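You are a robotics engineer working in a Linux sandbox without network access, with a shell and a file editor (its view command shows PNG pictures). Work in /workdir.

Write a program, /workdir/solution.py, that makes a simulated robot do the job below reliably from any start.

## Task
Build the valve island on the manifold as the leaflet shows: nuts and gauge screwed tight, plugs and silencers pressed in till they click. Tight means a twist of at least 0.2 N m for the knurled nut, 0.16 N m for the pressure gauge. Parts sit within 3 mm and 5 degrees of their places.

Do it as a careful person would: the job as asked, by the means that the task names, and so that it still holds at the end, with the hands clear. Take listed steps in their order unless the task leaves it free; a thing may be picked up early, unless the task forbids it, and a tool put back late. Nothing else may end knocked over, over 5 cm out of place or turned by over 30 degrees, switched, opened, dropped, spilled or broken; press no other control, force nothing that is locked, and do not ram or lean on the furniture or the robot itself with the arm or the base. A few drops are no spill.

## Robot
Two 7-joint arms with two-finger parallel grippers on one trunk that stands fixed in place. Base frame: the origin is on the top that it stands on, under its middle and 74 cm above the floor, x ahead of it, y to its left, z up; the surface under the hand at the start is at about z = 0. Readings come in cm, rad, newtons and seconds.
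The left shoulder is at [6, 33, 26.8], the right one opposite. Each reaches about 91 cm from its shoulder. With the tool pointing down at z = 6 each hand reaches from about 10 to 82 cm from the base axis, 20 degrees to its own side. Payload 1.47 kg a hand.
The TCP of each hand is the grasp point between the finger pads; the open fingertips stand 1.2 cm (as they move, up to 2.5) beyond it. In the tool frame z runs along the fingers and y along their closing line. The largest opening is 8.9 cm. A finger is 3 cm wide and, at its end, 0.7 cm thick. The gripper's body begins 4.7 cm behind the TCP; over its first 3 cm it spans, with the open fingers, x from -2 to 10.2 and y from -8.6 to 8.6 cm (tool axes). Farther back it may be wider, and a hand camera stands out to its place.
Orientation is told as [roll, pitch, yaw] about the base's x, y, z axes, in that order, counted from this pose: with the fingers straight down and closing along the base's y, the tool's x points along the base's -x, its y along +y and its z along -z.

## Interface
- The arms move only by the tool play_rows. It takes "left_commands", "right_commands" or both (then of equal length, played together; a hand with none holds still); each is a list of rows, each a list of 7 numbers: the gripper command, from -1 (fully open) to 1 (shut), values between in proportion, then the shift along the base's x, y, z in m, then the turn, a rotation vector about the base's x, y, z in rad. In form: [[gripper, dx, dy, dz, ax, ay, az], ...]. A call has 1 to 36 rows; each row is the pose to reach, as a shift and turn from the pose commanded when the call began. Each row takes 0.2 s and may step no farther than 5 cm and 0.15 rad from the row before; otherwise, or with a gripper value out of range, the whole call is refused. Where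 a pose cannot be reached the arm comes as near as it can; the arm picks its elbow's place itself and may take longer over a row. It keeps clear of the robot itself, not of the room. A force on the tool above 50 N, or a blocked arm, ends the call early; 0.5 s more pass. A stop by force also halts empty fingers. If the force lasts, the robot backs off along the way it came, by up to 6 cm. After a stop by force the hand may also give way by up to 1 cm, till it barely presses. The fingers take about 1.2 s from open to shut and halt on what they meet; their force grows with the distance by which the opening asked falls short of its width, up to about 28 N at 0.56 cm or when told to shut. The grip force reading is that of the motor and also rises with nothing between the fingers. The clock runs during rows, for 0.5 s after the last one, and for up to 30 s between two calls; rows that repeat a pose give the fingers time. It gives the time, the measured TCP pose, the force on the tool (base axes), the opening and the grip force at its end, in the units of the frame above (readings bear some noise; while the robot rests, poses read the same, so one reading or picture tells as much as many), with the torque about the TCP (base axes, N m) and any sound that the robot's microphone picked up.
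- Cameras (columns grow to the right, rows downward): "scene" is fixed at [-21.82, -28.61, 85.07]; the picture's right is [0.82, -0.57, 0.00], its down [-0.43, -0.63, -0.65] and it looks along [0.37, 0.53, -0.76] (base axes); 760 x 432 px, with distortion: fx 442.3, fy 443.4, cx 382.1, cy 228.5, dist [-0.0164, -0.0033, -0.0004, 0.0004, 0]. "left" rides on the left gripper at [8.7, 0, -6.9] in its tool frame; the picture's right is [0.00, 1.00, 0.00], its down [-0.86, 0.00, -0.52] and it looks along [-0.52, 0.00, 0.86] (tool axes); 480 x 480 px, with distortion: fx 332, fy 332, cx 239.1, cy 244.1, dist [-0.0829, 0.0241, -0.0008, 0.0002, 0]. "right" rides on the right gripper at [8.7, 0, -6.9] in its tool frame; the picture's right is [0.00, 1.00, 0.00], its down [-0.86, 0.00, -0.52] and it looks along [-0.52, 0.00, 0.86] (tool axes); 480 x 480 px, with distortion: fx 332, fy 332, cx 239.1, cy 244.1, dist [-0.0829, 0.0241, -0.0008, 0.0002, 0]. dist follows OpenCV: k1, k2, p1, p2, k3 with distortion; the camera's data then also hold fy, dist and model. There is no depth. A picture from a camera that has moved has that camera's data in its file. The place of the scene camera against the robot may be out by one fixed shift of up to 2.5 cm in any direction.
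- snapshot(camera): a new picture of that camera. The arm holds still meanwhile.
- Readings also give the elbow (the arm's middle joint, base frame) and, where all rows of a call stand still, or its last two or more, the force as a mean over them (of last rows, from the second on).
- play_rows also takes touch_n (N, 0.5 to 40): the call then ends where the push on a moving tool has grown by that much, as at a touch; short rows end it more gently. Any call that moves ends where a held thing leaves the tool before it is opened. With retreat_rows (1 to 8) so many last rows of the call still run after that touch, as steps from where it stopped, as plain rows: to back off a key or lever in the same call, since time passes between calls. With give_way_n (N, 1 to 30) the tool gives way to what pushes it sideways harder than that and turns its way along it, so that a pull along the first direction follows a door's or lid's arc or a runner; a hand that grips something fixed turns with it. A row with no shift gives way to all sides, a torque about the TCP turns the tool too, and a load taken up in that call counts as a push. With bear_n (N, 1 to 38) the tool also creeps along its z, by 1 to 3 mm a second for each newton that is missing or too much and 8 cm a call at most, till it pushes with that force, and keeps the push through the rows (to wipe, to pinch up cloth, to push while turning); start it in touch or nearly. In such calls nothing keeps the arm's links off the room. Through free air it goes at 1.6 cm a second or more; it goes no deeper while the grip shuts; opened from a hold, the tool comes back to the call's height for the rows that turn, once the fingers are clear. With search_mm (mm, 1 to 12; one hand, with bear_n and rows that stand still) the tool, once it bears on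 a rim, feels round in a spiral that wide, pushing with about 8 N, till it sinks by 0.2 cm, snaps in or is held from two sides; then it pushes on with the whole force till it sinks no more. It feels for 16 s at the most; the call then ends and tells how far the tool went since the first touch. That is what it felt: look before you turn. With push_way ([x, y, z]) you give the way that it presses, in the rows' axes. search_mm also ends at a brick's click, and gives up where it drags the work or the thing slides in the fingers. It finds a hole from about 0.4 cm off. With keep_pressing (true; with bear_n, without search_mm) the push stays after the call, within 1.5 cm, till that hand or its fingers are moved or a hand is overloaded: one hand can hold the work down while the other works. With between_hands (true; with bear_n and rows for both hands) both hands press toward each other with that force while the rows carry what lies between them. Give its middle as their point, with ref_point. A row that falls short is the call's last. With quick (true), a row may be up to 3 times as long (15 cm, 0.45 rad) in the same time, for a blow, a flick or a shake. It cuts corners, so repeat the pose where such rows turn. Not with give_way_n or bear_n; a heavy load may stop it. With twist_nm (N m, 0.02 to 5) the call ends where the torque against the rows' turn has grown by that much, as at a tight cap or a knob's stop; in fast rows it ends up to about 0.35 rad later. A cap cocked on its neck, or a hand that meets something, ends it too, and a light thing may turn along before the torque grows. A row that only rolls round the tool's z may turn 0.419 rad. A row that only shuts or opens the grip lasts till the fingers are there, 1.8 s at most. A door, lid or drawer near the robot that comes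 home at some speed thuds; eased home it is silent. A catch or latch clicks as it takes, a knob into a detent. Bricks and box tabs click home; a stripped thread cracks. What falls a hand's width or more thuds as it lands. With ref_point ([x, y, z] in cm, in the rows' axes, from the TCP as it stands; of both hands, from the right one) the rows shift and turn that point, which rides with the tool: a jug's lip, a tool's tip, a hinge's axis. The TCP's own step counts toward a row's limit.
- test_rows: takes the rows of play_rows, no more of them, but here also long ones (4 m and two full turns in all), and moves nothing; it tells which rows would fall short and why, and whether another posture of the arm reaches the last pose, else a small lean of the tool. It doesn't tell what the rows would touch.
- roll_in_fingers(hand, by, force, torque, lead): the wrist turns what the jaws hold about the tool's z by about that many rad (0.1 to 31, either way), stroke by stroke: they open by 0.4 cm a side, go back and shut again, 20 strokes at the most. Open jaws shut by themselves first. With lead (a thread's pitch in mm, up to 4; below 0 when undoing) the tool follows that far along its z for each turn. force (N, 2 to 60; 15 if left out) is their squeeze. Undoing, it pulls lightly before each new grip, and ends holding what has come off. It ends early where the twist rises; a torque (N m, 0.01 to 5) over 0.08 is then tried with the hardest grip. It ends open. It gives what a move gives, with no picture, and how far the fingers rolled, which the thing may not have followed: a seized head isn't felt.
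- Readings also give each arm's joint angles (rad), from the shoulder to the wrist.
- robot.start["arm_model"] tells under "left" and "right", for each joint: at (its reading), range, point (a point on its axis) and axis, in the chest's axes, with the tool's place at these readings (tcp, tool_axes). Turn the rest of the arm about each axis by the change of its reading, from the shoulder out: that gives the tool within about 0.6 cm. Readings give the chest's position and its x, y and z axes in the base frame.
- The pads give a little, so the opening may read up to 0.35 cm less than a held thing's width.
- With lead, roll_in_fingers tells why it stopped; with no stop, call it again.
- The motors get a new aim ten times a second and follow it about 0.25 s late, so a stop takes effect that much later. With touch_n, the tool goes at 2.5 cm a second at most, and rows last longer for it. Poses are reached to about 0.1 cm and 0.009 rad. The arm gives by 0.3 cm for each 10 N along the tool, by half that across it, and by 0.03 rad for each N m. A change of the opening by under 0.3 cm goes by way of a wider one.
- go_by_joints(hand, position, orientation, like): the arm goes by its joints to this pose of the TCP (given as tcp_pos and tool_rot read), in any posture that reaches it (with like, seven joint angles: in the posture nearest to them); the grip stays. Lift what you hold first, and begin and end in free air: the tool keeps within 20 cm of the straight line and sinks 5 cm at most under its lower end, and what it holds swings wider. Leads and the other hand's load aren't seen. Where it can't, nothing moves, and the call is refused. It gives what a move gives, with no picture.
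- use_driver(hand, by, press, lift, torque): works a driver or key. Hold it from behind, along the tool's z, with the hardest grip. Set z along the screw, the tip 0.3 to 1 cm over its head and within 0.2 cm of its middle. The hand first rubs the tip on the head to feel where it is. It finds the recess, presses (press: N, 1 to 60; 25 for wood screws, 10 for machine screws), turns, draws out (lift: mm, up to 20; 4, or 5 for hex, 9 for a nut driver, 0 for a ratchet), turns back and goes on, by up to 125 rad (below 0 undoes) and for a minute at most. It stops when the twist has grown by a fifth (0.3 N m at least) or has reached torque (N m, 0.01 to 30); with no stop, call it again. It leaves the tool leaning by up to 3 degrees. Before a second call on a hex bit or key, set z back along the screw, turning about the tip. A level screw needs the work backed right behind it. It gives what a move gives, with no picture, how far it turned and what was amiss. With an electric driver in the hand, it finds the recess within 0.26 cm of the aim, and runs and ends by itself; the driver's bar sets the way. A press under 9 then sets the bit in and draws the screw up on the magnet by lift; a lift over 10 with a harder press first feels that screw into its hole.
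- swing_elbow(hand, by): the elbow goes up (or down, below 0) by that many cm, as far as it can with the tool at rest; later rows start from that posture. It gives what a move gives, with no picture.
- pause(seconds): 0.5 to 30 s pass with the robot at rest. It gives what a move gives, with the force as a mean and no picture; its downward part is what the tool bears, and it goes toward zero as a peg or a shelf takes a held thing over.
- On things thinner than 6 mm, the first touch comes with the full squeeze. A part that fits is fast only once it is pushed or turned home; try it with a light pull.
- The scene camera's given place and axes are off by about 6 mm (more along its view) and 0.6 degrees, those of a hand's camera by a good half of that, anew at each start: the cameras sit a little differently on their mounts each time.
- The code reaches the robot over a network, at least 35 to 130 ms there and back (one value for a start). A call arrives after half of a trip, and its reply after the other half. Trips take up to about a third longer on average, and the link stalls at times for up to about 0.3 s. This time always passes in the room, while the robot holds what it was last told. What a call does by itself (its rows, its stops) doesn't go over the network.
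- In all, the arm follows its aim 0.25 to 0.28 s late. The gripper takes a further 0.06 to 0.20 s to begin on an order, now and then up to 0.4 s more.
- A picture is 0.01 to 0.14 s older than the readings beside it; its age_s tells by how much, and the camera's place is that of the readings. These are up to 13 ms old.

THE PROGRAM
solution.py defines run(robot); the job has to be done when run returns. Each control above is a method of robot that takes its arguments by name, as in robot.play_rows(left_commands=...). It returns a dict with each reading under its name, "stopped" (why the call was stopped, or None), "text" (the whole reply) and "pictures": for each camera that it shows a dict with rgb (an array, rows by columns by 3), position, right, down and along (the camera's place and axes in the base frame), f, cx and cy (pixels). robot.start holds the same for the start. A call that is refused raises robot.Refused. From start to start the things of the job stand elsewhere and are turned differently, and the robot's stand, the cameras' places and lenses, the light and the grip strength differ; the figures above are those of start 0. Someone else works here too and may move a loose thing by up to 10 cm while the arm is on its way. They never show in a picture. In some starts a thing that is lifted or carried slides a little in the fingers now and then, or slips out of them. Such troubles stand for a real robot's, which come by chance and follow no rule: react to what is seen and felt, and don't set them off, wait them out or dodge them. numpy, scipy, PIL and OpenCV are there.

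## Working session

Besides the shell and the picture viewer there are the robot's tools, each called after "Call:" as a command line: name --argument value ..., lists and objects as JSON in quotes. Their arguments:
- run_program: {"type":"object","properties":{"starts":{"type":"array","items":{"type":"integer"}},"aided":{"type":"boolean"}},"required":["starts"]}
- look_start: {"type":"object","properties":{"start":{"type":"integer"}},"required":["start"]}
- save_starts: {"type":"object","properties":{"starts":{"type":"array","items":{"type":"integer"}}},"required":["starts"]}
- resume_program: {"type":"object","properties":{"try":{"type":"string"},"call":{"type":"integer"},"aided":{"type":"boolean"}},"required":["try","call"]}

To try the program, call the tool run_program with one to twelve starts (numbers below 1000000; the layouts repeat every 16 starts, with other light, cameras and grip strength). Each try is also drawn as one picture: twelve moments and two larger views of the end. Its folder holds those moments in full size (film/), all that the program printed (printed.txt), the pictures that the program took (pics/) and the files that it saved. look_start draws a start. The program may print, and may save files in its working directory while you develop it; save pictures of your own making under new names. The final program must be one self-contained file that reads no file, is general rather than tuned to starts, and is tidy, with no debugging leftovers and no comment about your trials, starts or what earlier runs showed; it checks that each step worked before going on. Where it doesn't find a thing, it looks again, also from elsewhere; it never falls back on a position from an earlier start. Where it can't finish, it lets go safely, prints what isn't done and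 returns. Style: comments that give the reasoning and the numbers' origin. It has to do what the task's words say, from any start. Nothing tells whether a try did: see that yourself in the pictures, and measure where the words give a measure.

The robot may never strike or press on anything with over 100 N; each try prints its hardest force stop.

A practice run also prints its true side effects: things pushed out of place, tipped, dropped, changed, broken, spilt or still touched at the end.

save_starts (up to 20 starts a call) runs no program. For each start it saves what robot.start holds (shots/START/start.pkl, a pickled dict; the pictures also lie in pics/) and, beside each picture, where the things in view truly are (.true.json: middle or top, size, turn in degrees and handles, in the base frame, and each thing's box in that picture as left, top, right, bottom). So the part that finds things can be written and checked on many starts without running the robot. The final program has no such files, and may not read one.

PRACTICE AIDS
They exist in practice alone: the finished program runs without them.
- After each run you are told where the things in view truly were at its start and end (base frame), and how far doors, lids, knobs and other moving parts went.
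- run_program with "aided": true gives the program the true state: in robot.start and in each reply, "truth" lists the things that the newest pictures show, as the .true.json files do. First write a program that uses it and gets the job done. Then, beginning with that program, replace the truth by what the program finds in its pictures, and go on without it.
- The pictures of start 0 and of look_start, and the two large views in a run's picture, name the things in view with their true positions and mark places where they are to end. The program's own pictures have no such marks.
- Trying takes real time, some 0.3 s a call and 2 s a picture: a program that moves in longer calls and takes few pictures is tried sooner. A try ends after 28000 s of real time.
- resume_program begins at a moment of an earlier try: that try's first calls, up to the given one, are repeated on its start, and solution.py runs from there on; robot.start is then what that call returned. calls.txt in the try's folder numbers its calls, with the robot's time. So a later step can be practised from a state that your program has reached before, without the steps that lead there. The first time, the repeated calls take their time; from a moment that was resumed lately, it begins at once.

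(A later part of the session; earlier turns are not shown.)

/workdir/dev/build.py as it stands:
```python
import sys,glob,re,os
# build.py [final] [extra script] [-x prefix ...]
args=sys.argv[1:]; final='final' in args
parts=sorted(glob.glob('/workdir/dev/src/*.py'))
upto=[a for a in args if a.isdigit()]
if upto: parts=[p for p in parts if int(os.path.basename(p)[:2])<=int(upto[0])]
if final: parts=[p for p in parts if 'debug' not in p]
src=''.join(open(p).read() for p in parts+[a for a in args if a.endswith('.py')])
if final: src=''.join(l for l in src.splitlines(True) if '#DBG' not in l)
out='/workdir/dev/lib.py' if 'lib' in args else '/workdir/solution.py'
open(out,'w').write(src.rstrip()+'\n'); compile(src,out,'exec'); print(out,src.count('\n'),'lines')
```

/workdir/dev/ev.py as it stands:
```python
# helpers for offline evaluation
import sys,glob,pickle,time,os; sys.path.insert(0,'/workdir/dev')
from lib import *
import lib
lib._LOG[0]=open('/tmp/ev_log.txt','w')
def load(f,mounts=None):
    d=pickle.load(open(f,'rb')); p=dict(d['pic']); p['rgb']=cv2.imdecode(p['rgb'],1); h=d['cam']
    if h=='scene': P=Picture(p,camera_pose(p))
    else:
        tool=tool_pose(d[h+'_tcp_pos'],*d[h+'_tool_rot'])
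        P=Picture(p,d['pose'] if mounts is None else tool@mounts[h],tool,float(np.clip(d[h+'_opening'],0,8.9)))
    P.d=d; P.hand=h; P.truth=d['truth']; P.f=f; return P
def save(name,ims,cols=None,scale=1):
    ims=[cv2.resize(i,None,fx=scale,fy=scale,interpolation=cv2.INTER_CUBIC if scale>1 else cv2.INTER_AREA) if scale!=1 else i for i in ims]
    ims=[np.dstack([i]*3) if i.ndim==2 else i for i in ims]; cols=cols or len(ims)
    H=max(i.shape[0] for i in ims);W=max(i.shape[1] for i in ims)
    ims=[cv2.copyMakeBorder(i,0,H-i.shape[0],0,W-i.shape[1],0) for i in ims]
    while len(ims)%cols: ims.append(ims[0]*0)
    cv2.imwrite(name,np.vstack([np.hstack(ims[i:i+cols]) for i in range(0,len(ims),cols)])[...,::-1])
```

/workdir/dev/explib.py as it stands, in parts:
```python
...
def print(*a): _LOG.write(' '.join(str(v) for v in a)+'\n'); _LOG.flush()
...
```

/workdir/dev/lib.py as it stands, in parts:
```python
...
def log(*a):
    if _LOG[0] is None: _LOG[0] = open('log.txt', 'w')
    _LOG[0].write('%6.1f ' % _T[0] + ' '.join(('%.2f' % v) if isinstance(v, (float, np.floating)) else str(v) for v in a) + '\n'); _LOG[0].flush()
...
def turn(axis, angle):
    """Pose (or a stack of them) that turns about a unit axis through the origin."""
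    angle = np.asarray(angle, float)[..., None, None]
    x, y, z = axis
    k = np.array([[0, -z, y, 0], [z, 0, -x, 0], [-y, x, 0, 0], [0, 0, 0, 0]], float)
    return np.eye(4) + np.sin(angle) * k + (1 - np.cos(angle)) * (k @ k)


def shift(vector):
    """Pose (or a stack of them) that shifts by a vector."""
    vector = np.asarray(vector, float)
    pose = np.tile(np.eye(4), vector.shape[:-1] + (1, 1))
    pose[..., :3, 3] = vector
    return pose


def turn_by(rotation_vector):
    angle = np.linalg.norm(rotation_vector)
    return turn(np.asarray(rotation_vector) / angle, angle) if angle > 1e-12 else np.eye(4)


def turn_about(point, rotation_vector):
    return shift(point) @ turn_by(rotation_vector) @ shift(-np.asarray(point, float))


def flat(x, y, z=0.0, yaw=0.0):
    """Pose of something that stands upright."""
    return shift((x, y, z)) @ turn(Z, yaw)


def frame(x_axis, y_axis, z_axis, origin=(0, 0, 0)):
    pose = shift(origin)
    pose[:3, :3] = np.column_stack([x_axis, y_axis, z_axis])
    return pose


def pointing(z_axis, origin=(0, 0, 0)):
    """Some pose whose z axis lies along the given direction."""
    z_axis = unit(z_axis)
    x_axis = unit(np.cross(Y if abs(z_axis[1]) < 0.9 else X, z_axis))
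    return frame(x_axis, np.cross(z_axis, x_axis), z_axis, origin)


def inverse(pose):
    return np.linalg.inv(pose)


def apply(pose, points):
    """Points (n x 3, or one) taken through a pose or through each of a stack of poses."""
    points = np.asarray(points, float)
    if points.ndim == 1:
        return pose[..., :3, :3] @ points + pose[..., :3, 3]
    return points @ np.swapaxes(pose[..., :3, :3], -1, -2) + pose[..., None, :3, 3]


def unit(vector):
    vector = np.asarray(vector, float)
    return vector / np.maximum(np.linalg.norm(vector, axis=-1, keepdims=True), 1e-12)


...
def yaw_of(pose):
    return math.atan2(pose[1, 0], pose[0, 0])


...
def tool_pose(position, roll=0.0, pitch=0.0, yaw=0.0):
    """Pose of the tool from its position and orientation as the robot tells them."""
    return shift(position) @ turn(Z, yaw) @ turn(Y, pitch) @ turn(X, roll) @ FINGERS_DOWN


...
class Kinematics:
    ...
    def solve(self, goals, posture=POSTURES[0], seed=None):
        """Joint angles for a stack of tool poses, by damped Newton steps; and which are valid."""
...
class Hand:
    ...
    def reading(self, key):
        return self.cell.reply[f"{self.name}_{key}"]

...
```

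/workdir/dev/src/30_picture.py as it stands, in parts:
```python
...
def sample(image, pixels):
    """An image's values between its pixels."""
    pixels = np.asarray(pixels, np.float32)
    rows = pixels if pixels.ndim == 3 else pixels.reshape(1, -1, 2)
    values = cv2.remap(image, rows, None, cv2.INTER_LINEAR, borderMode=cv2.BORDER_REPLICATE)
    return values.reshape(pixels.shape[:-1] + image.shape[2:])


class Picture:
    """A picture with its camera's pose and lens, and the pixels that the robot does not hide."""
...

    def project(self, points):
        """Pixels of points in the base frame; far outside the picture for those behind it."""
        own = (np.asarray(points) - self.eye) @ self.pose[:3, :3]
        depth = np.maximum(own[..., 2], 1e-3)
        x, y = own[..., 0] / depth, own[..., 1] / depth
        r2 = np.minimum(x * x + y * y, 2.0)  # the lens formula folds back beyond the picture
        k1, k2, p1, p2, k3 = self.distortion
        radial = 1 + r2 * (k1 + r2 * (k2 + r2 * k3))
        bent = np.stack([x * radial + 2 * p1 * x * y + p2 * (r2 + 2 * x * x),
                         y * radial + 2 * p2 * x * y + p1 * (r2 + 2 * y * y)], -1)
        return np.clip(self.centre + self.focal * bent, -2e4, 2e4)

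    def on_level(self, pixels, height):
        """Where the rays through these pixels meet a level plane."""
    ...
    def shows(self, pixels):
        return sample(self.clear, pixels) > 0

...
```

View /tmp/a.png

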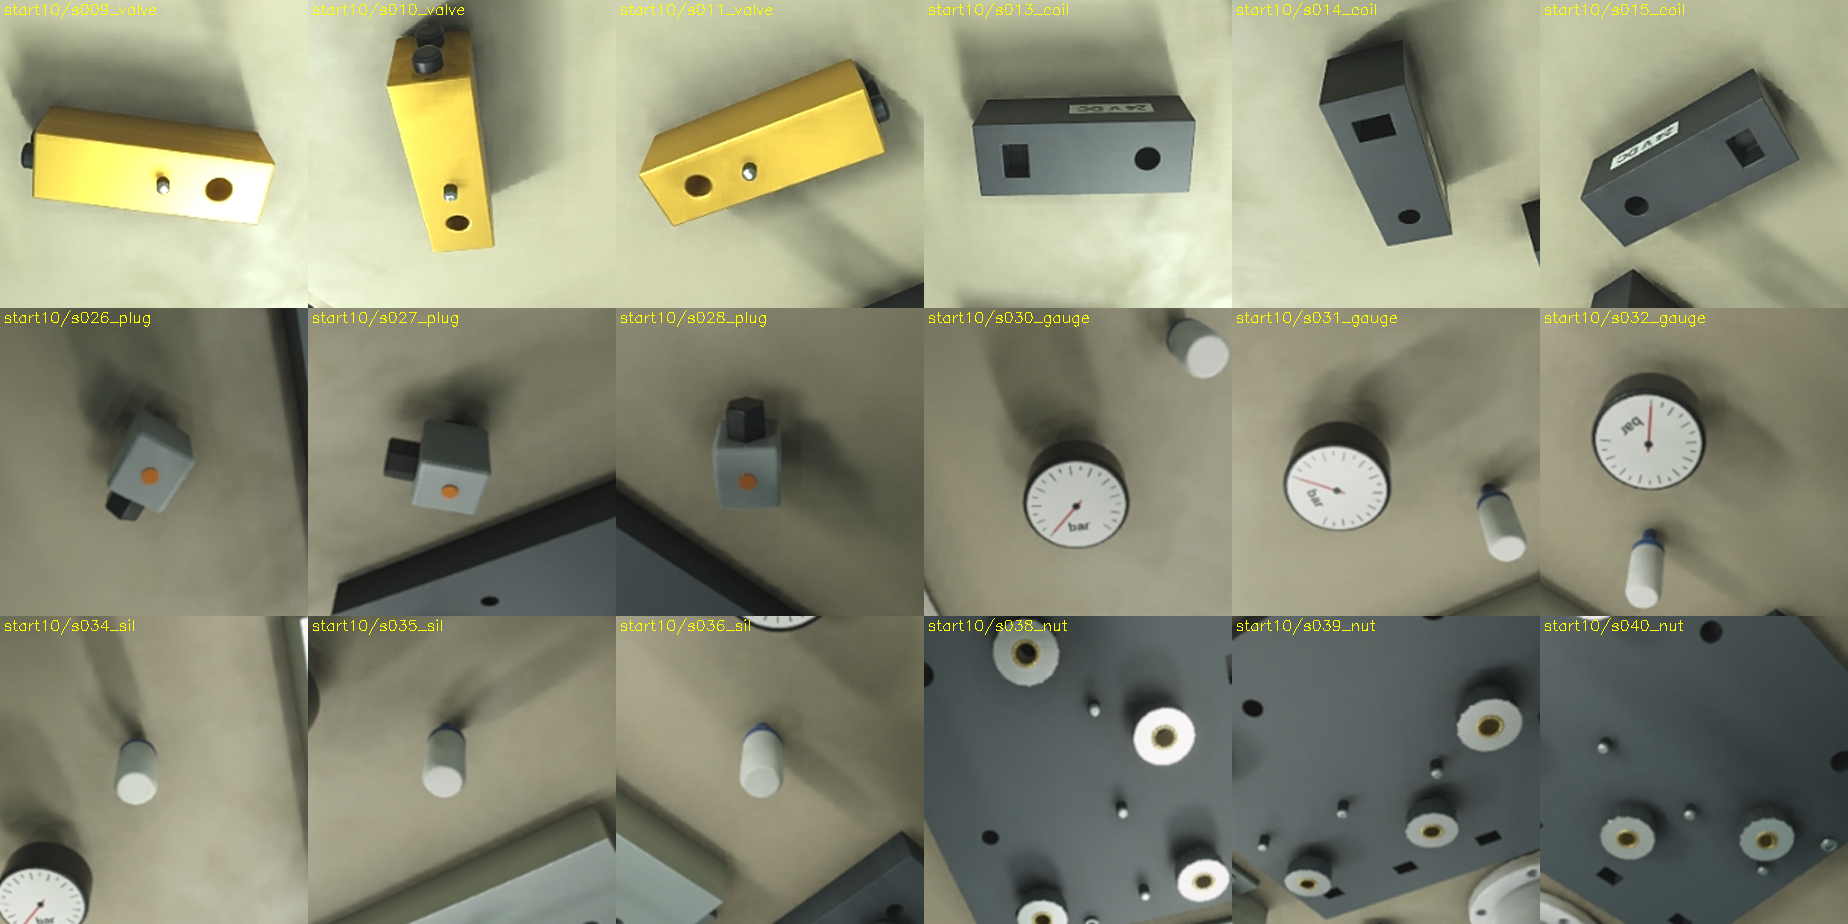

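View /tmp/b.png

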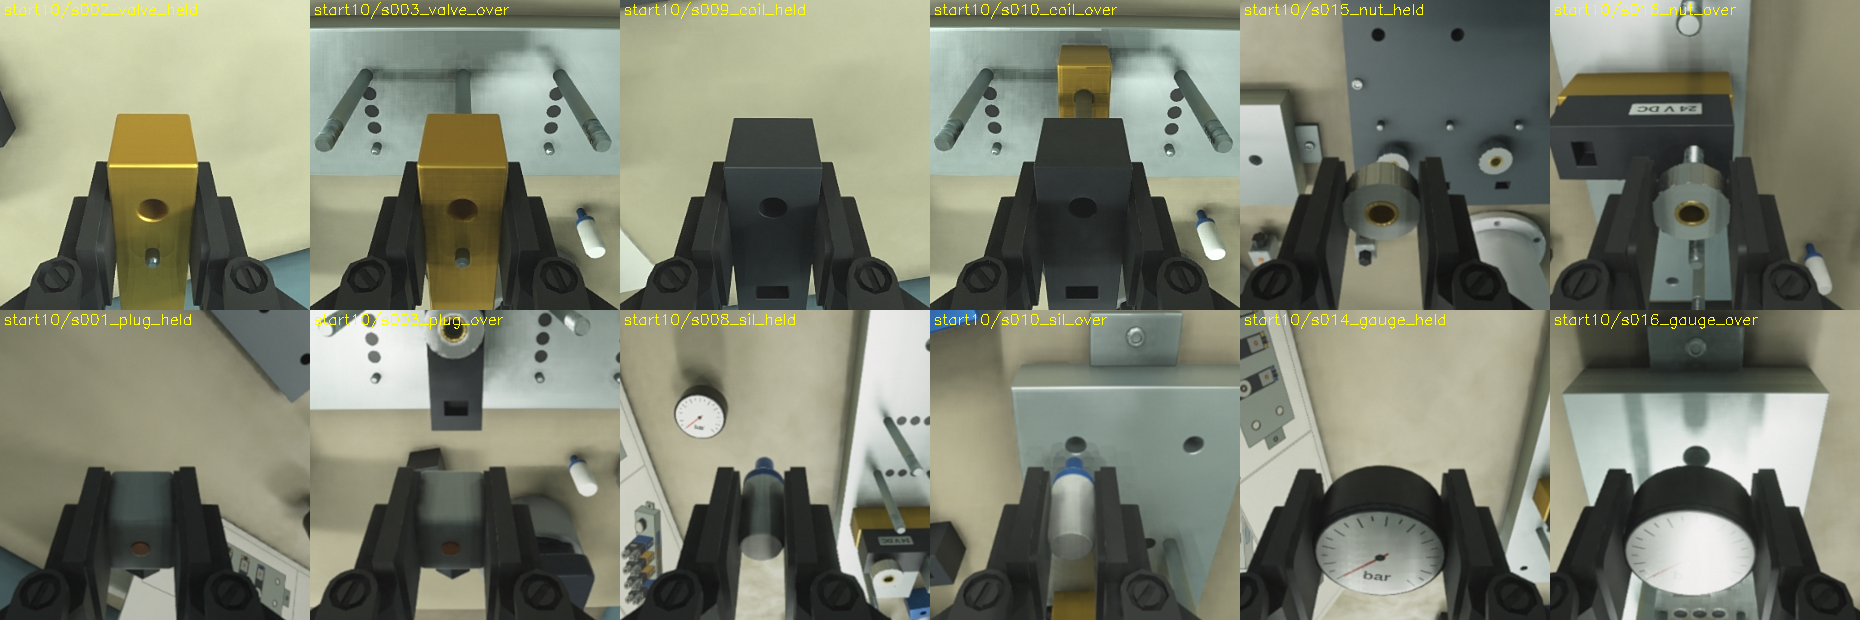

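```bash
cd /workdir; python - <<'EOF'
import pickle
L=pickle.load(open('dev/layouts.pkl','rb'))
seen=set()
for k in L:
    for t in (L[k] if isinstance(L[k],list) else L[k].values()):
        key=(t['name'],tuple(t['size']),t.get('tilt'),t['centre'][2])
        if key not in seen: seen.add(key); print(k,key,t.get('foot_top_z'))
EOF
cat > dev/src/33_shapes.py <<'EOF'
# --------------------------------------------------------------------------------------
# What the things look like. All sizes are measured off close, calibrated pictures.
# --------------------------------------------------------------------------------------
class Prism:
    """A convex piece of a thing: a polygon drawn out along the z axis of a pose."""

    def __init__(self, material, pose, polygon, length, rounding=0.0):
        self.material, self.length, self.rounding = material, length, rounding
        self.base, self.axis = pose[:3, 3], pose[:3, 2]
        bottom = apply(pose, np.column_stack([polygon, np.zeros(len(polygon))]))
        top = bottom + length * self.axis
        self.corners = np.vstack([bottom, top])
        self.round = len(polygon) > 8
        along = np.roll(bottom, -1, 0) - bottom
        sides = unit(np.cross(along, self.axis))
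        # An edge: its start, its run, the normals of its two faces, and whether it is sharp.
        self.edges = []
        for low, high, run, side, last in zip(bottom, top, along, sides, np.roll(sides, 1, 0)):
            self.edges.append((high, run, self.axis, side if length else self.axis, True))
            if length:
                self.edges.append((low, run, -self.axis, side, True))
                self.edges.append((low, high - low, last, side, not self.round))


def rod(material, base, axis, length, diameter, sides=28, rounding=0.0):
    angles = 2 * math.pi * np.arange(sides) / sides
    polygon = diameter / 2 * np.column_stack([np.cos(angles), np.sin(angles)])
    return Prism(material, pointing(axis, base), polygon, length, rounding)


def block(material, base, axis, length, width, depth, rounding=0.0):
    polygon = np.array([(-1, -1), (1, -1), (1, 1), (-1, 1)]) * (width / 2, depth / 2)
    return Prism(material, pointing(axis, base), polygon, length, rounding)


class Shape:
    """A body, and pieces or flat marks that stand on its faces or on one another."""

    def __init__(self, *prisms, spacing=0.25):
        self.prisms = prisms
        self.corners = np.vstack([prism.corners for prism in prisms])
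        self.first = np.cumsum([len(prism.corners) for prism in prisms])[:-1]
        self.middle = (self.corners.min(0) + self.corners.max(0)) / 2
        self.radius = np.linalg.norm(self.corners - self.middle, axis=1).max()
        rows = []
        for index, prism in enumerate(prisms):
            for start, run, one, other, sharp in prism.edges:
                length = np.linalg.norm(run)
                count = math.ceil(length / spacing)
                for part in (np.arange(count) + 0.5) / count:
                    rows.append((start + part * run, run / length, one, other, sharp,
                                 prism.rounding, length / count, index))
        (self.points, self.runs, self.normals, self.other_normals, self.sharp, self.roundings,
         self.lengths, self.owners) = (np.array(column) for column in zip(*rows))

    def order(self, eye):
        """The prisms from back to front, for an eye given in the shape's own frame."""
        rest = range(1, len(self.prisms))
        front = [i for i in rest if (eye - self.prisms[i].base) @ self.prisms[i].axis > 0]
        return [i for i in reversed(rest) if i not in front and self.prisms[i].length] + [0] + front

    def paint(self, canvas, pose, picture, values, corner=(0, 0), scale=1.0):
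        """Paints each prism's value where it shows. The canvas may be a scaled cut-out."""
        pixels = (picture.project(apply(pose, self.corners)) - corner) * scale
        outlines = np.split(np.round(pixels * 8).astype(np.int32), self.first)
        for i in self.order(apply(inverse(pose), picture.eye)):
            cv2.fillConvexPoly(canvas, cv2.convexHull(outlines[i]), int(values[i]), shift=3)

    def edges(self, pose, picture):
        """Points on the edges that the picture should show, their directions and lengths."""
        eye = apply(inverse(pose), picture.eye)
        sight = unit(eye - self.points)
        one, other = ((normals * sight).sum(1) > 0 for normals in (self.normals, self.other_normals))
        outline = one != other
        # A rounded edge shows where the sight grazes it, or else halfway round.
        corner = self.normals + self.other_normals
        grazed = unit(np.cross(self.runs, sight))
        grazed *= np.sign((grazed * corner).sum(1, keepdims=True))
        outward = np.where(outline[:, None], grazed, unit(corner))
        points = apply(pose, self.points + self.roundings[:, None] * (outward - corner))
        order = self.order(eye)
        depth = np.zeros(len(self.prisms), int)
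        depth[order] = 1 + np.arange(len(order))
        canvas = np.zeros_like(picture.clear)
        self.paint(canvas, pose, picture, depth)
        pixels = picture.project(points)
        keep = (outline | (one & self.sharp)) & picture.shows(pixels)
        keep &= sample(canvas, np.round(pixels)) <= depth[self.owners]
        return points[keep], self.runs[keep] @ pose[:3, :3].T, self.lengths[keep]


# A part's frame: upright as it is fitted, the origin under its body, x away from the robot.
def valve_shape(colour):
    return Shape(block(colour, (0, 0, 0), Z, 3.0, 8.4, 2.6, rounding=0.06),
                 rod("hole", (2.4, 0, 3.0), Z, 0, 0.9), rod("hole", (2.4, 0, 0), -Z, 0, 0.9),
                 rod("steel", (0.4, 0, 3.0), Z, 0.5, 0.46),
                 *(rod("black", (-4.2, 0, z), -X, 0.5, 0.95) for z in (0.85, 2.15)))


COIL_SHAPE = Shape(block("black", (0, 0, 0), Z, 2.8, 7.6, 2.8),
                   rod("hole", (2.2, 0, 2.8), Z, 0, 0.9), rod("hole", (2.2, 0, 0), -Z, 0, 0.9),
                   block("hole", (-2.4, 0, 2.8), Z, 0, 0.92, 1.32),
                   *(block("white", (1.0, y, 1.4), y * Y, 0, 1.0, 3.0) for y in (-1.4, 1.4)))
PLUG_SHAPE = Shape(block("grey", (0, 0, 0.8), Z, 2.4, 2.4, 2.2, rounding=0.15),
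                   block("black", (0, 0, 0.8), -Z, 0.8, 0.8, 1.2),
                   rod("black", (-1.2, 0, 2.0), -X, 1.1, 1.4, sides=6),
                   rod("orange", (0, 0, 3.2), Z, 0, 0.6))
NUT_SHAPE = Shape(rod("steel", (0, 0, 0), Z, 1.6, 2.56),
                  *(rod(material, (0, 0, z), way, 0, diameter) for z, way in ((1.6, Z), (0, -Z))
                    for material, diameter in (("metal", 2.5), ("gold", 1.2), ("hole", 0.8))))
SILENCER_SHAPE = Shape(rod("white", (0, 0, 1.9), Z, 2.6, 1.6, rounding=0.12),
                       rod("blue", (0, 0, 1.9), -Z, 0.5, 1.4), rod("blue", (0, 0, 1.4), -Z, 1.4, 0.8))
GAUGE_SHAPE = Shape(rod("black", (0, 0, 2.1), Z, 1.8, 4.2, rounding=0.08),
                    rod("white", (0, 0, 3.9), Z, 0, 3.9),
                    rod("gold", (0, 0, 2.1), -Z, 0.9, 1.6, sides=6), rod("gold", (0, 0, 1.2), -Z, 1.2, 1.0))

MANIFOLD_TOP = 2.8
STATIONS = (8.4, 2.8, -2.8, -8.4)
PORTS = [(x, y) for y in STATIONS for x in (-1.2, 0, 1.2)]
SILENCER_HOLES = [(2.6, 14.8), (-2.6, 14.8)]
GAUGE_HOLE = (0, -15.0)


EOF
cat > dev/src/38_edges.py <<'EOF'
# --------------------------------------------------------------------------------------
# Fitting a shape's edges to pictures, which gives its pose to a fraction of a pixel
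# --------------------------------------------------------------------------------------
ON_LEVEL = np.diag([1.0, 1.0, 0, 0, 0, 0.3])[[0, 1, 5]]  # what a thing at rest is free to do


def find_edges(picture, points, runs, reach):
    """Seeks the clearest edge within `reach` pixels across each point of a model's edge.

    Returns the directions searched, how far off the edges are, and how clear (0 to 1).
    """
    pixels = picture.project(points)
    along = unit(picture.project(points + 0.01 * runs) - pixels)
    across = along[:, ::-1] * (1, -1)
    steps = np.arange(-reach - 1.5, reach + 1.6, 0.5)
    line = pixels[:, None] + steps[:, None] * across[:, None]
    colours = sum(sample(picture.tones, line + side * along[:, None]) for side in (-1.2, 0, 1.2)) / 3
    slope = np.linalg.norm(colours[:, 4:] - colours[:, :-4], axis=-1)
    before, here, after, steps = slope[:, :-2], slope[:, 1:-1], slope[:, 2:], steps[3:-3]
    peaks = (here >= before) & (here > after)
    merit = peaks * np.sqrt(here) * np.exp(-0.5 * (steps / reach) ** 2)
    best = np.arange(len(points)), merit.argmax(1)
    bend = np.maximum(2 * here[best] - before[best] - after[best], 1e-6)
    offsets = steps[best[1]] + 0.25 * np.clip((after[best] - before[best]) / bend, -1, 1)
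    return across, offsets, peaks[best] * np.clip((here[best] - 0.04) / 0.16, 0, 1)


def fit_edges(shape, pose, pictures, freedom=ON_LEVEL, reaches=(4, 3, 2, 1.5, 1.5)):
    """Moves a pose till the shape's edges lie on the pictures' edges.

    Each row of `freedom` is a likely shift and turn (base axes, about the shape's middle).
    Returns the pose and the share of the edges that the pictures confirm.
    """
    total, support = np.zeros(len(freedom)), 0.0
    for reach in reaches:
        middle, rows = apply(pose, shape.middle), []
        for picture in pictures:
            points, runs, lengths = shape.edges(pose, picture)
            if len(points):
                across, offsets, clear = find_edges(picture, points, runs, reach)
                motions = freedom[:, None, :3] + np.cross(freedom[:, None, 3:], points - middle)
                flows = (picture.project(points + 0.01 * motions) - picture.project(points)) / 0.01
                spans = np.linalg.norm(picture.project(points + lengths[:, None] * runs)
                                       - picture.project(points), axis=1)
                rows.append(((flows * across).sum(-1).T, offsets, clear, spans))
        if not rows:
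            return pose, 0.0
        rates, offsets, clear, spans = (np.concatenate(column) for column in zip(*rows))
        step = np.zeros(len(freedom))
        for tolerance in reach * np.array([0.7, 0.45, 0.3, 0.3]):
            misfit = offsets - rates @ step
            # Errors are shared along an edge: 10 pixels of it count as one reading.
            weights = clear * spans / 10 / (1 + (misfit / tolerance) ** 2) ** 2 / 0.4 ** 2
            step = np.linalg.solve(rates.T @ (weights[:, None] * rates) + np.eye(len(freedom)),
                                   rates.T @ (weights * offsets) - total)
        total += step
        change = step @ freedom
        pose = shift(change[:3]) @ turn_about(middle, change[3:]) @ pose
        support = np.average(clear * (np.abs(offsets - rates @ step) < 0.9), weights=spans + 1e-9)
    return pose, support


EOF
python - <<'EOF'
p='/workdir/dev/src/30_picture.py'; s=open(p).read()
s=s.replace('''    def project(self''','''    @functools.cached_property
    def tones(self):
        """Logarithms of the colours: a contrast is then the same in light and in shade."""
        return np.log(self.rgb.astype(np.float32) + 20)

    def project(self''')
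open(p,'w').write(s)
EOF
cat >> dev/ev.py <<'EOF'
def load_old(f):
    d=pickle.load(open(f,'rb')); h=d['cam']; tool=tool_pose(d[h+'_tcp_pos'],*d[h+'_tool_rot'])
    v=np.array({'left':[0.009,-0.054,-0.135,-0.003,0.005,-0.003],'right':[0.447,0.196,0.67,-0.005,-0.002,0.001]}[h])
    m=frame((0,1,0),unit((-.856,0,-.517)),unit((-.517,0,.856)),(8.65,0,-6.93))@shift(v[:3])@turn_by(v[3:])
    P=Picture(d['pictures'][h],tool@m,tool,float(np.clip(d[h+'_opening'],0,8.9))); P.d=d; P.hand=h; P.truth=d.get('truth'); P.f=f; return P
def overlay(P,shape,pose,size=300,span=None,colour=(255,0,255),gain=1.0,txt=None):
    mid=apply(pose,shape.middle); c=P.project(mid); half=span or 1.1*shape.radius*P.focal[0]/np.linalg.norm(mid-P.eye); s=size/2/half
    M=np.array([[s,0,size/2-s*c[0]],[0,s,size/2-s*c[1]]]); im=cv2.warpAffine(P.rgb,M,(size,size),flags=cv2.INTER_CUBIC)
    if gain!=1: im=(255*(im/255.)**(1/gain)).astype(np.uint8)
    pts=shape.edges(pose,P)[0]
    if len(pts):
        for q in P.project(pts)@M[:,:2].T+M[:,2]: cv2.circle(im,tuple(np.round(q*8).astype(int)),5,colour,-1,cv2.LINE_AA,3)
    if txt: cv2.putText(im,txt,(2,12),0,0.42,(255,255,0),1)
    return im
EOF
python dev/build.py lib; cat > /tmp/t3.py <<'EOF'
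import sys; sys.path.insert(0,'/workdir/dev')
from ev import *
ims=[]
for tag,name,shape in [('valve','gold',valve_shape('gold')),('coil','coil',COIL_SHAPE),('plug','plug',PLUG_SHAPE),('gauge','gauge',GAUGE_SHAPE),('sil','silencer',SILENCER_SHAPE),('nut','nut',NUT_SHAPE)]:
    Ps=[load_old(f) for f in sorted(glob.glob('/workdir/runs/005_start10/s*_%s.pkl'%tag))]
    c=Ps[0].on_level(Ps[0].centre,2.5)
    t=min([t for P in Ps for t in P.truth if name in t['name']],key=lambda t:np.linalg.norm(np.array(t['centre'])-c))
    T=flat(*t['centre'][:2],2.0 if tag=='nut' else 0,math.radians(t['yaw']+90))@shift(-shape.middle*(1,1,0))
    t0=time.time(); F,s=fit_edges(shape,T,Ps); print(tag,len(shape.points),'all',F[:3,3]-T[:3,3],'%.1f'%math.degrees(yaw_of(F)-yaw_of(T)),'%.2f %.2fs'%(s,time.time()-t0),end=' | ')
    for P in Ps:
        G,s=fit_edges(shape,T,[P]); print(G[:2,3]-F[:2,3],'%.2f'%s,end=' ')
    print(); ims+=[overlay(P,shape,F,320,gain=1.3) for P in Ps[:3]]
save('/tmp/a.png',ims,6)
EOF
python /tmp/t3.py
```

```text
0 ('blue lift valve', (2.6, 8.9, 3.5), 0, 1.8) [0.0, 3.5]
0 ('black coil', (2.8, 7.6, 2.8), 0, 1.4) [0.0, 2.8]
0 ('gold stroke valve', (2.6, 8.9, 3.5), 0, 1.8) [0.0, 3.5]
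0 ('knurled nut', (2.6, 2.6, 1.6), 0, 2.8) [2.0, 3.6]
0 ('grey plug', (2.2, 3.5, 3.2), 0, 1.6) [0.0, 3.2]
0 ('white silencer', (1.6, 1.6, 4.5), 0, 2.3) [0.0, 4.5]
0 ('pressure gauge', (4.2, 4.2, 3.9), 0, 2.0) [0.0, 3.9]
1 ('grey plug', (2.2, 3.5, 3.2), 90, 1.1) [0.0, 2.2]
2 ('grey plug', (2.2, 3.5, 3.2), 90, 1.8) [0.0, 3.5]
5 ('grey plug', (2.2, 3.5, 3.2), 36, 1.1) [-1.2, 3.5]
/workdir/dev/lib.py 945 lines
valve 620 all [-0.01  0.03  0.  ] -0.3 0.71 0.05s | [-0.04  0.02] 0.82 [-0.05 -0.02] 0.66 [ 0.01 -0.02] 0.89 [0.04 0.  ] 0.82 
coil 360 all [-0.03 -0.    0.  ] 0.0 0.85 0.04s | [-0.03  0.02] 1.00 [-0.02 -0.03] 0.88 [ 0.04 -0.02] 0.97 [0.03 0.07] 0.67 
plug 262 all [0.01 0.03 0.  ] 1.0 0.53 0.02s | [0. 0.] 0.63 [-0.03 -0.01] 0.65 [-0.06 -0.03] 0.61 [ 0.02 -0.05] 0.58 Traceback (most recent call last):
  File "/tmp/t3.py", line 7, in <module>
    t=min([t for P in Ps for t in P.truth if name in t['name']],key=lambda t:np.linalg.norm(np.array(t['centre'])-c))
ValueError: min() iterable argument is empty
```

View /tmp/a.png

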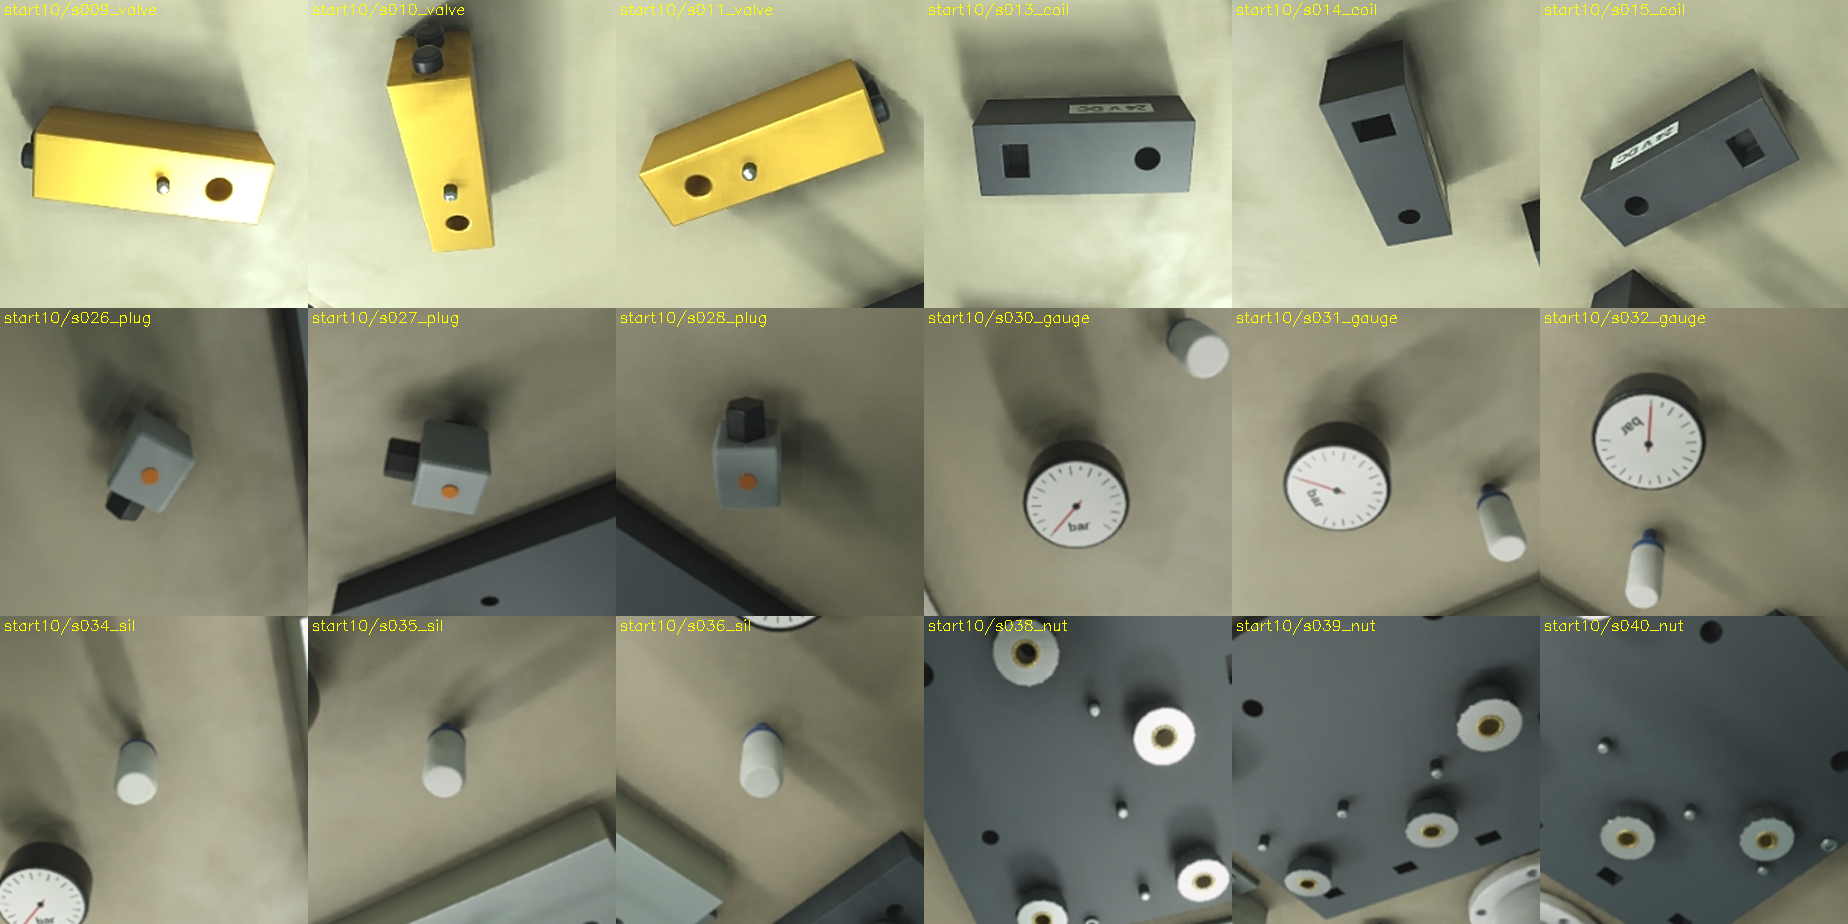

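```bash
cd /workdir; rm /tmp/a.png; python - <<'EOF'
s=open('/tmp/t3.py').read()
s=s.replace("t=min([t for P in Ps for t in P.truth if name in t['name']],","t=min([t for P in Ps for t in P.truth if name in t['name']]+[t for t in pickle.load(open('/workdir/dev/layouts.pkl','rb'))[10] if name in t['name']],")
open('/tmp/t3.py','w').write(s)
EOF
python /tmp/t3.py
```

```text
valve 620 all [-0.01  0.03  0.  ] -0.3 0.71 0.04s | [-0.04  0.02] 0.82 [-0.05 -0.02] 0.66 [ 0.01 -0.02] 0.89 [0.04 0.  ] 0.82 
coil 360 all [-0.03 -0.    0.  ] 0.0 0.85 0.03s | [-0.03  0.02] 1.00 [-0.02 -0.03] 0.88 [ 0.04 -0.02] 0.97 [0.03 0.07] 0.67 
plug 262 all [0.01 0.03 0.  ] 1.0 0.53 0.03s | [0. 0.] 0.63 [-0.03 -0.01] 0.65 [-0.06 -0.03] 0.61 [ 0.02 -0.05] 0.58 Traceback (most recent call last):
  File "/tmp/t3.py", line 7, in <module>
    t=min([t for P in Ps for t in P.truth if name in t['name']]+[t for t in pickle.load(open('/workdir/dev/layouts.pkl','rb'))[10] if name in t['name']],key=lambda t:np.linalg.norm(np.array(t['centre'])-c))
ValueError: min() iterable argument is empty
```

View /tmp/a.png

```text
The path /tmp/a.png does not exist. Please provide a valid path.
```

```bash
cd /workdir; python - <<'EOF'
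s=open('/tmp/t3.py').read()
s=s.replace("+[t for t in pickle.load(open('/workdir/dev/layouts.pkl','rb'))[10] if name in t['name']],","+([dict(centre=c,yaw=0)] if tag=='gauge' else []),")
s=s.replace("    t0=time.time();","    T=fit_edges(shape,T,Ps,reaches=(12,8,5))[0] if tag=='gauge' else T\n    t0=time.time();")
open('/tmp/t3.py','w').write(s)
EOF
python /tmp/t3.py | tail -3
```

```text
gauge 660 all [ 0.04 -0.05  0.  ] -5.1 0.18 0.02s | [-0.03  0.07] 0.25 [-0.03 -0.01] 0.15 [-0.03 -0.03] 0.18 [ 0.02 -0.06] 0.20 
sil 700 all [-0.03 -0.05  0.  ] 0.5 0.37 0.02s | [0.01 0.01] 0.52 [0.07 0.05] 0.50 [-0.05  0.22] 0.55 [-0.02  0.17] 0.48 
nut 532 all [-0.06  0.05  0.  ] -3.0 0.46 0.03s | [ 0.02 -0.  ] 0.44 [ 0.14 -0.07] 0.46 [-0.01 -0.02] 0.47 [ 0.07 -0.03] 0.46 
```

View /tmp/a.png

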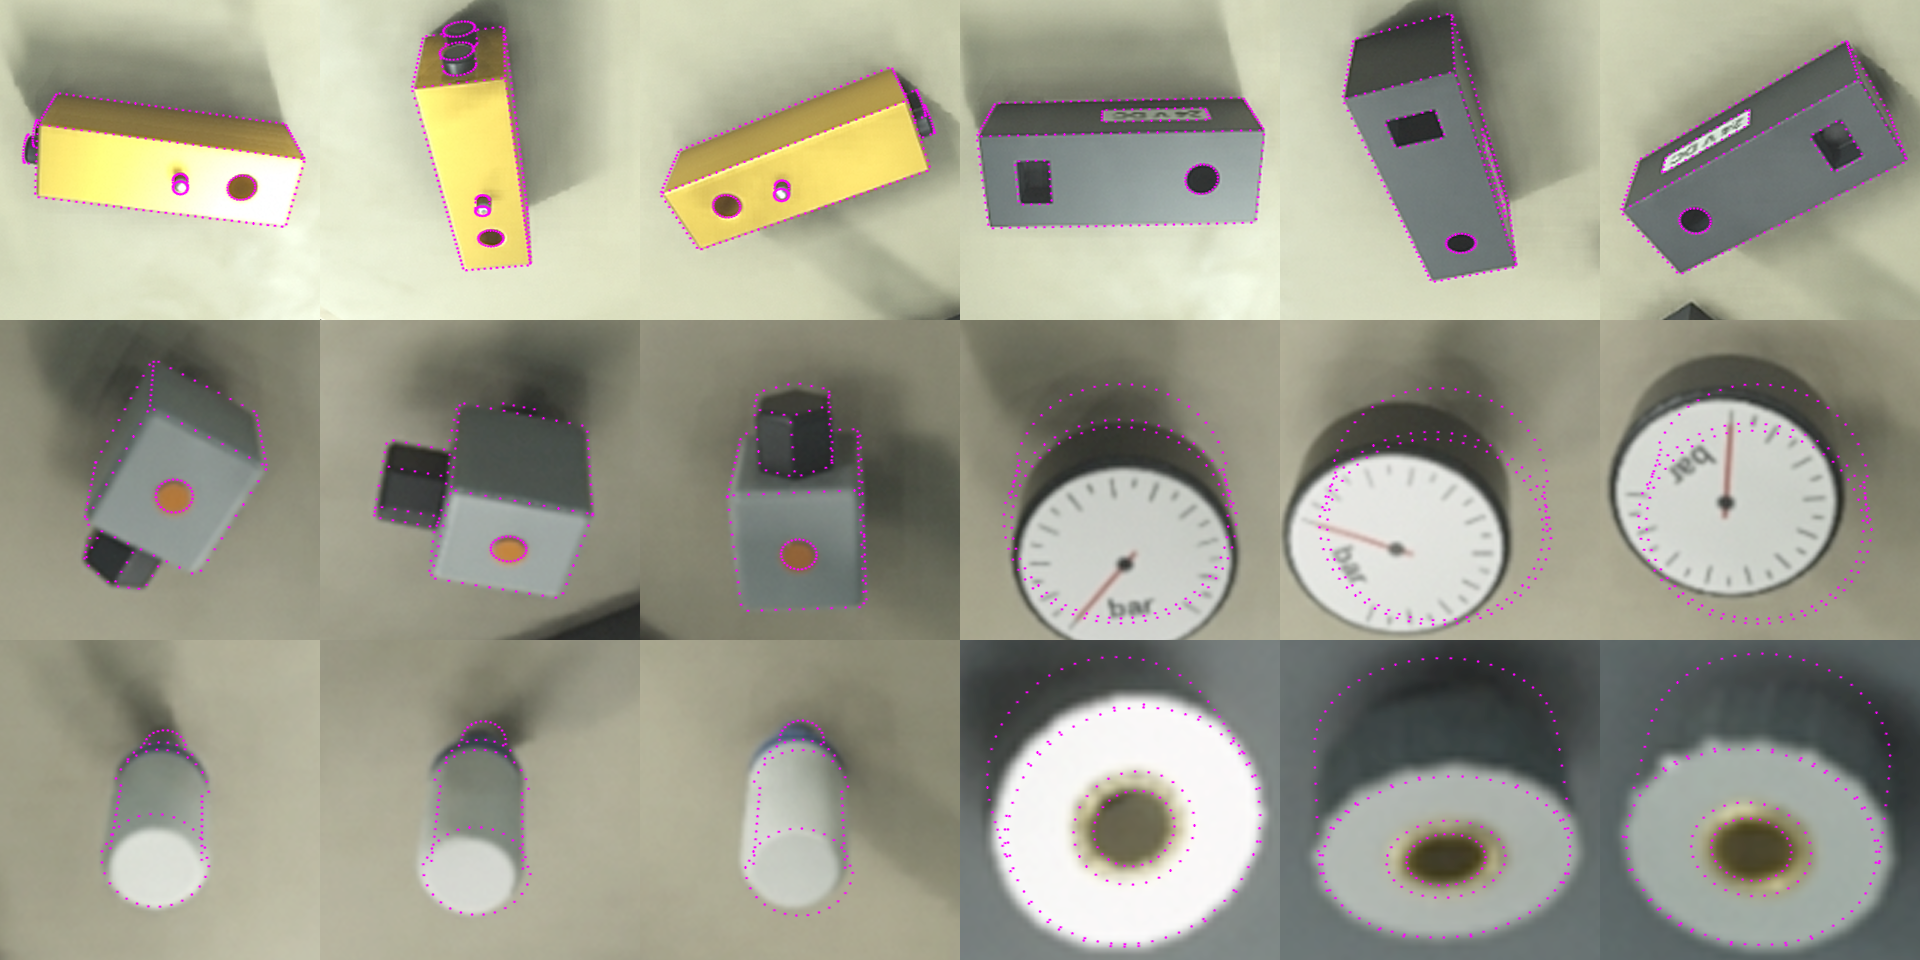

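```bash
cd /workdir; python - <<'EOF'
p='/workdir/dev/src/33_shapes.py'; s=open(p).read()
s=s.replace("        corner = self.normals + self.other_normals\n","        corner = self.normals + self.other_normals\n        corner /= (corner * self.normals).sum(1, keepdims=True)\n")
open(p,'w').write(s)
EOF
python dev/build.py lib; cat > /tmp/t4.py <<'EOF'
import sys; sys.path.insert(0,'/workdir/dev')
from ev import *
cal=pickle.load(open('/tmp/cal15.pkl','rb'))
m,mo=cal[17]
Ps=[load(f,mo) for f in sorted(glob.glob('/workdir/runs/015_start17/p*over.pkl'))]
P=Ps[1]; a,b=P.on_level(np.array([(103,218),(371,195)]),0); print(a,b,np.linalg.norm(a-b))
yaw=math.atan2(*(a-b)[1::-1])-math.pi/2; mid=(a+b)/2; print(mid,math.degrees(yaw))
W=np.linalg.norm(a-b)
ims=[]
for lean in (0.2,0.3,0.4):
    T=flat(*mid[:2],0,yaw)@turn(Y,lean)
    row=[]
    for P in (Ps[1],Ps[2],Ps[3]):
        u,v=np.meshgrid(np.arange(24,-24,-0.1),np.arange(36,-3,-0.1)); pts=apply(T,np.stack([0*u,u,v],-1).reshape(-1,3)).reshape(u.shape+(3,))
        im=sample(P.rgb,P.project(pts)).copy(); im[::50]=(255,0,0); im[:,40::50]=(255,0,0); row.append(im)
    ims+=row
save('/tmp/a.png',ims,3,0.8)
save('/tmp/b.png',[load('/workdir/runs/015_start17/p006_scene.pkl').rgb,Ps[4].rgb,load('/workdir/runs/015_start16/p005_over.pkl').rgb])
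EOF
python /tmp/t4.py
```

```text
/workdir/dev/lib.py 946 lines
[43.99 -3.28  0.  ] [ 47.5  -45.89   0.  ] 42.75400003900472
[ 45.75 -24.58   0.  ] 4.699126873295323
```

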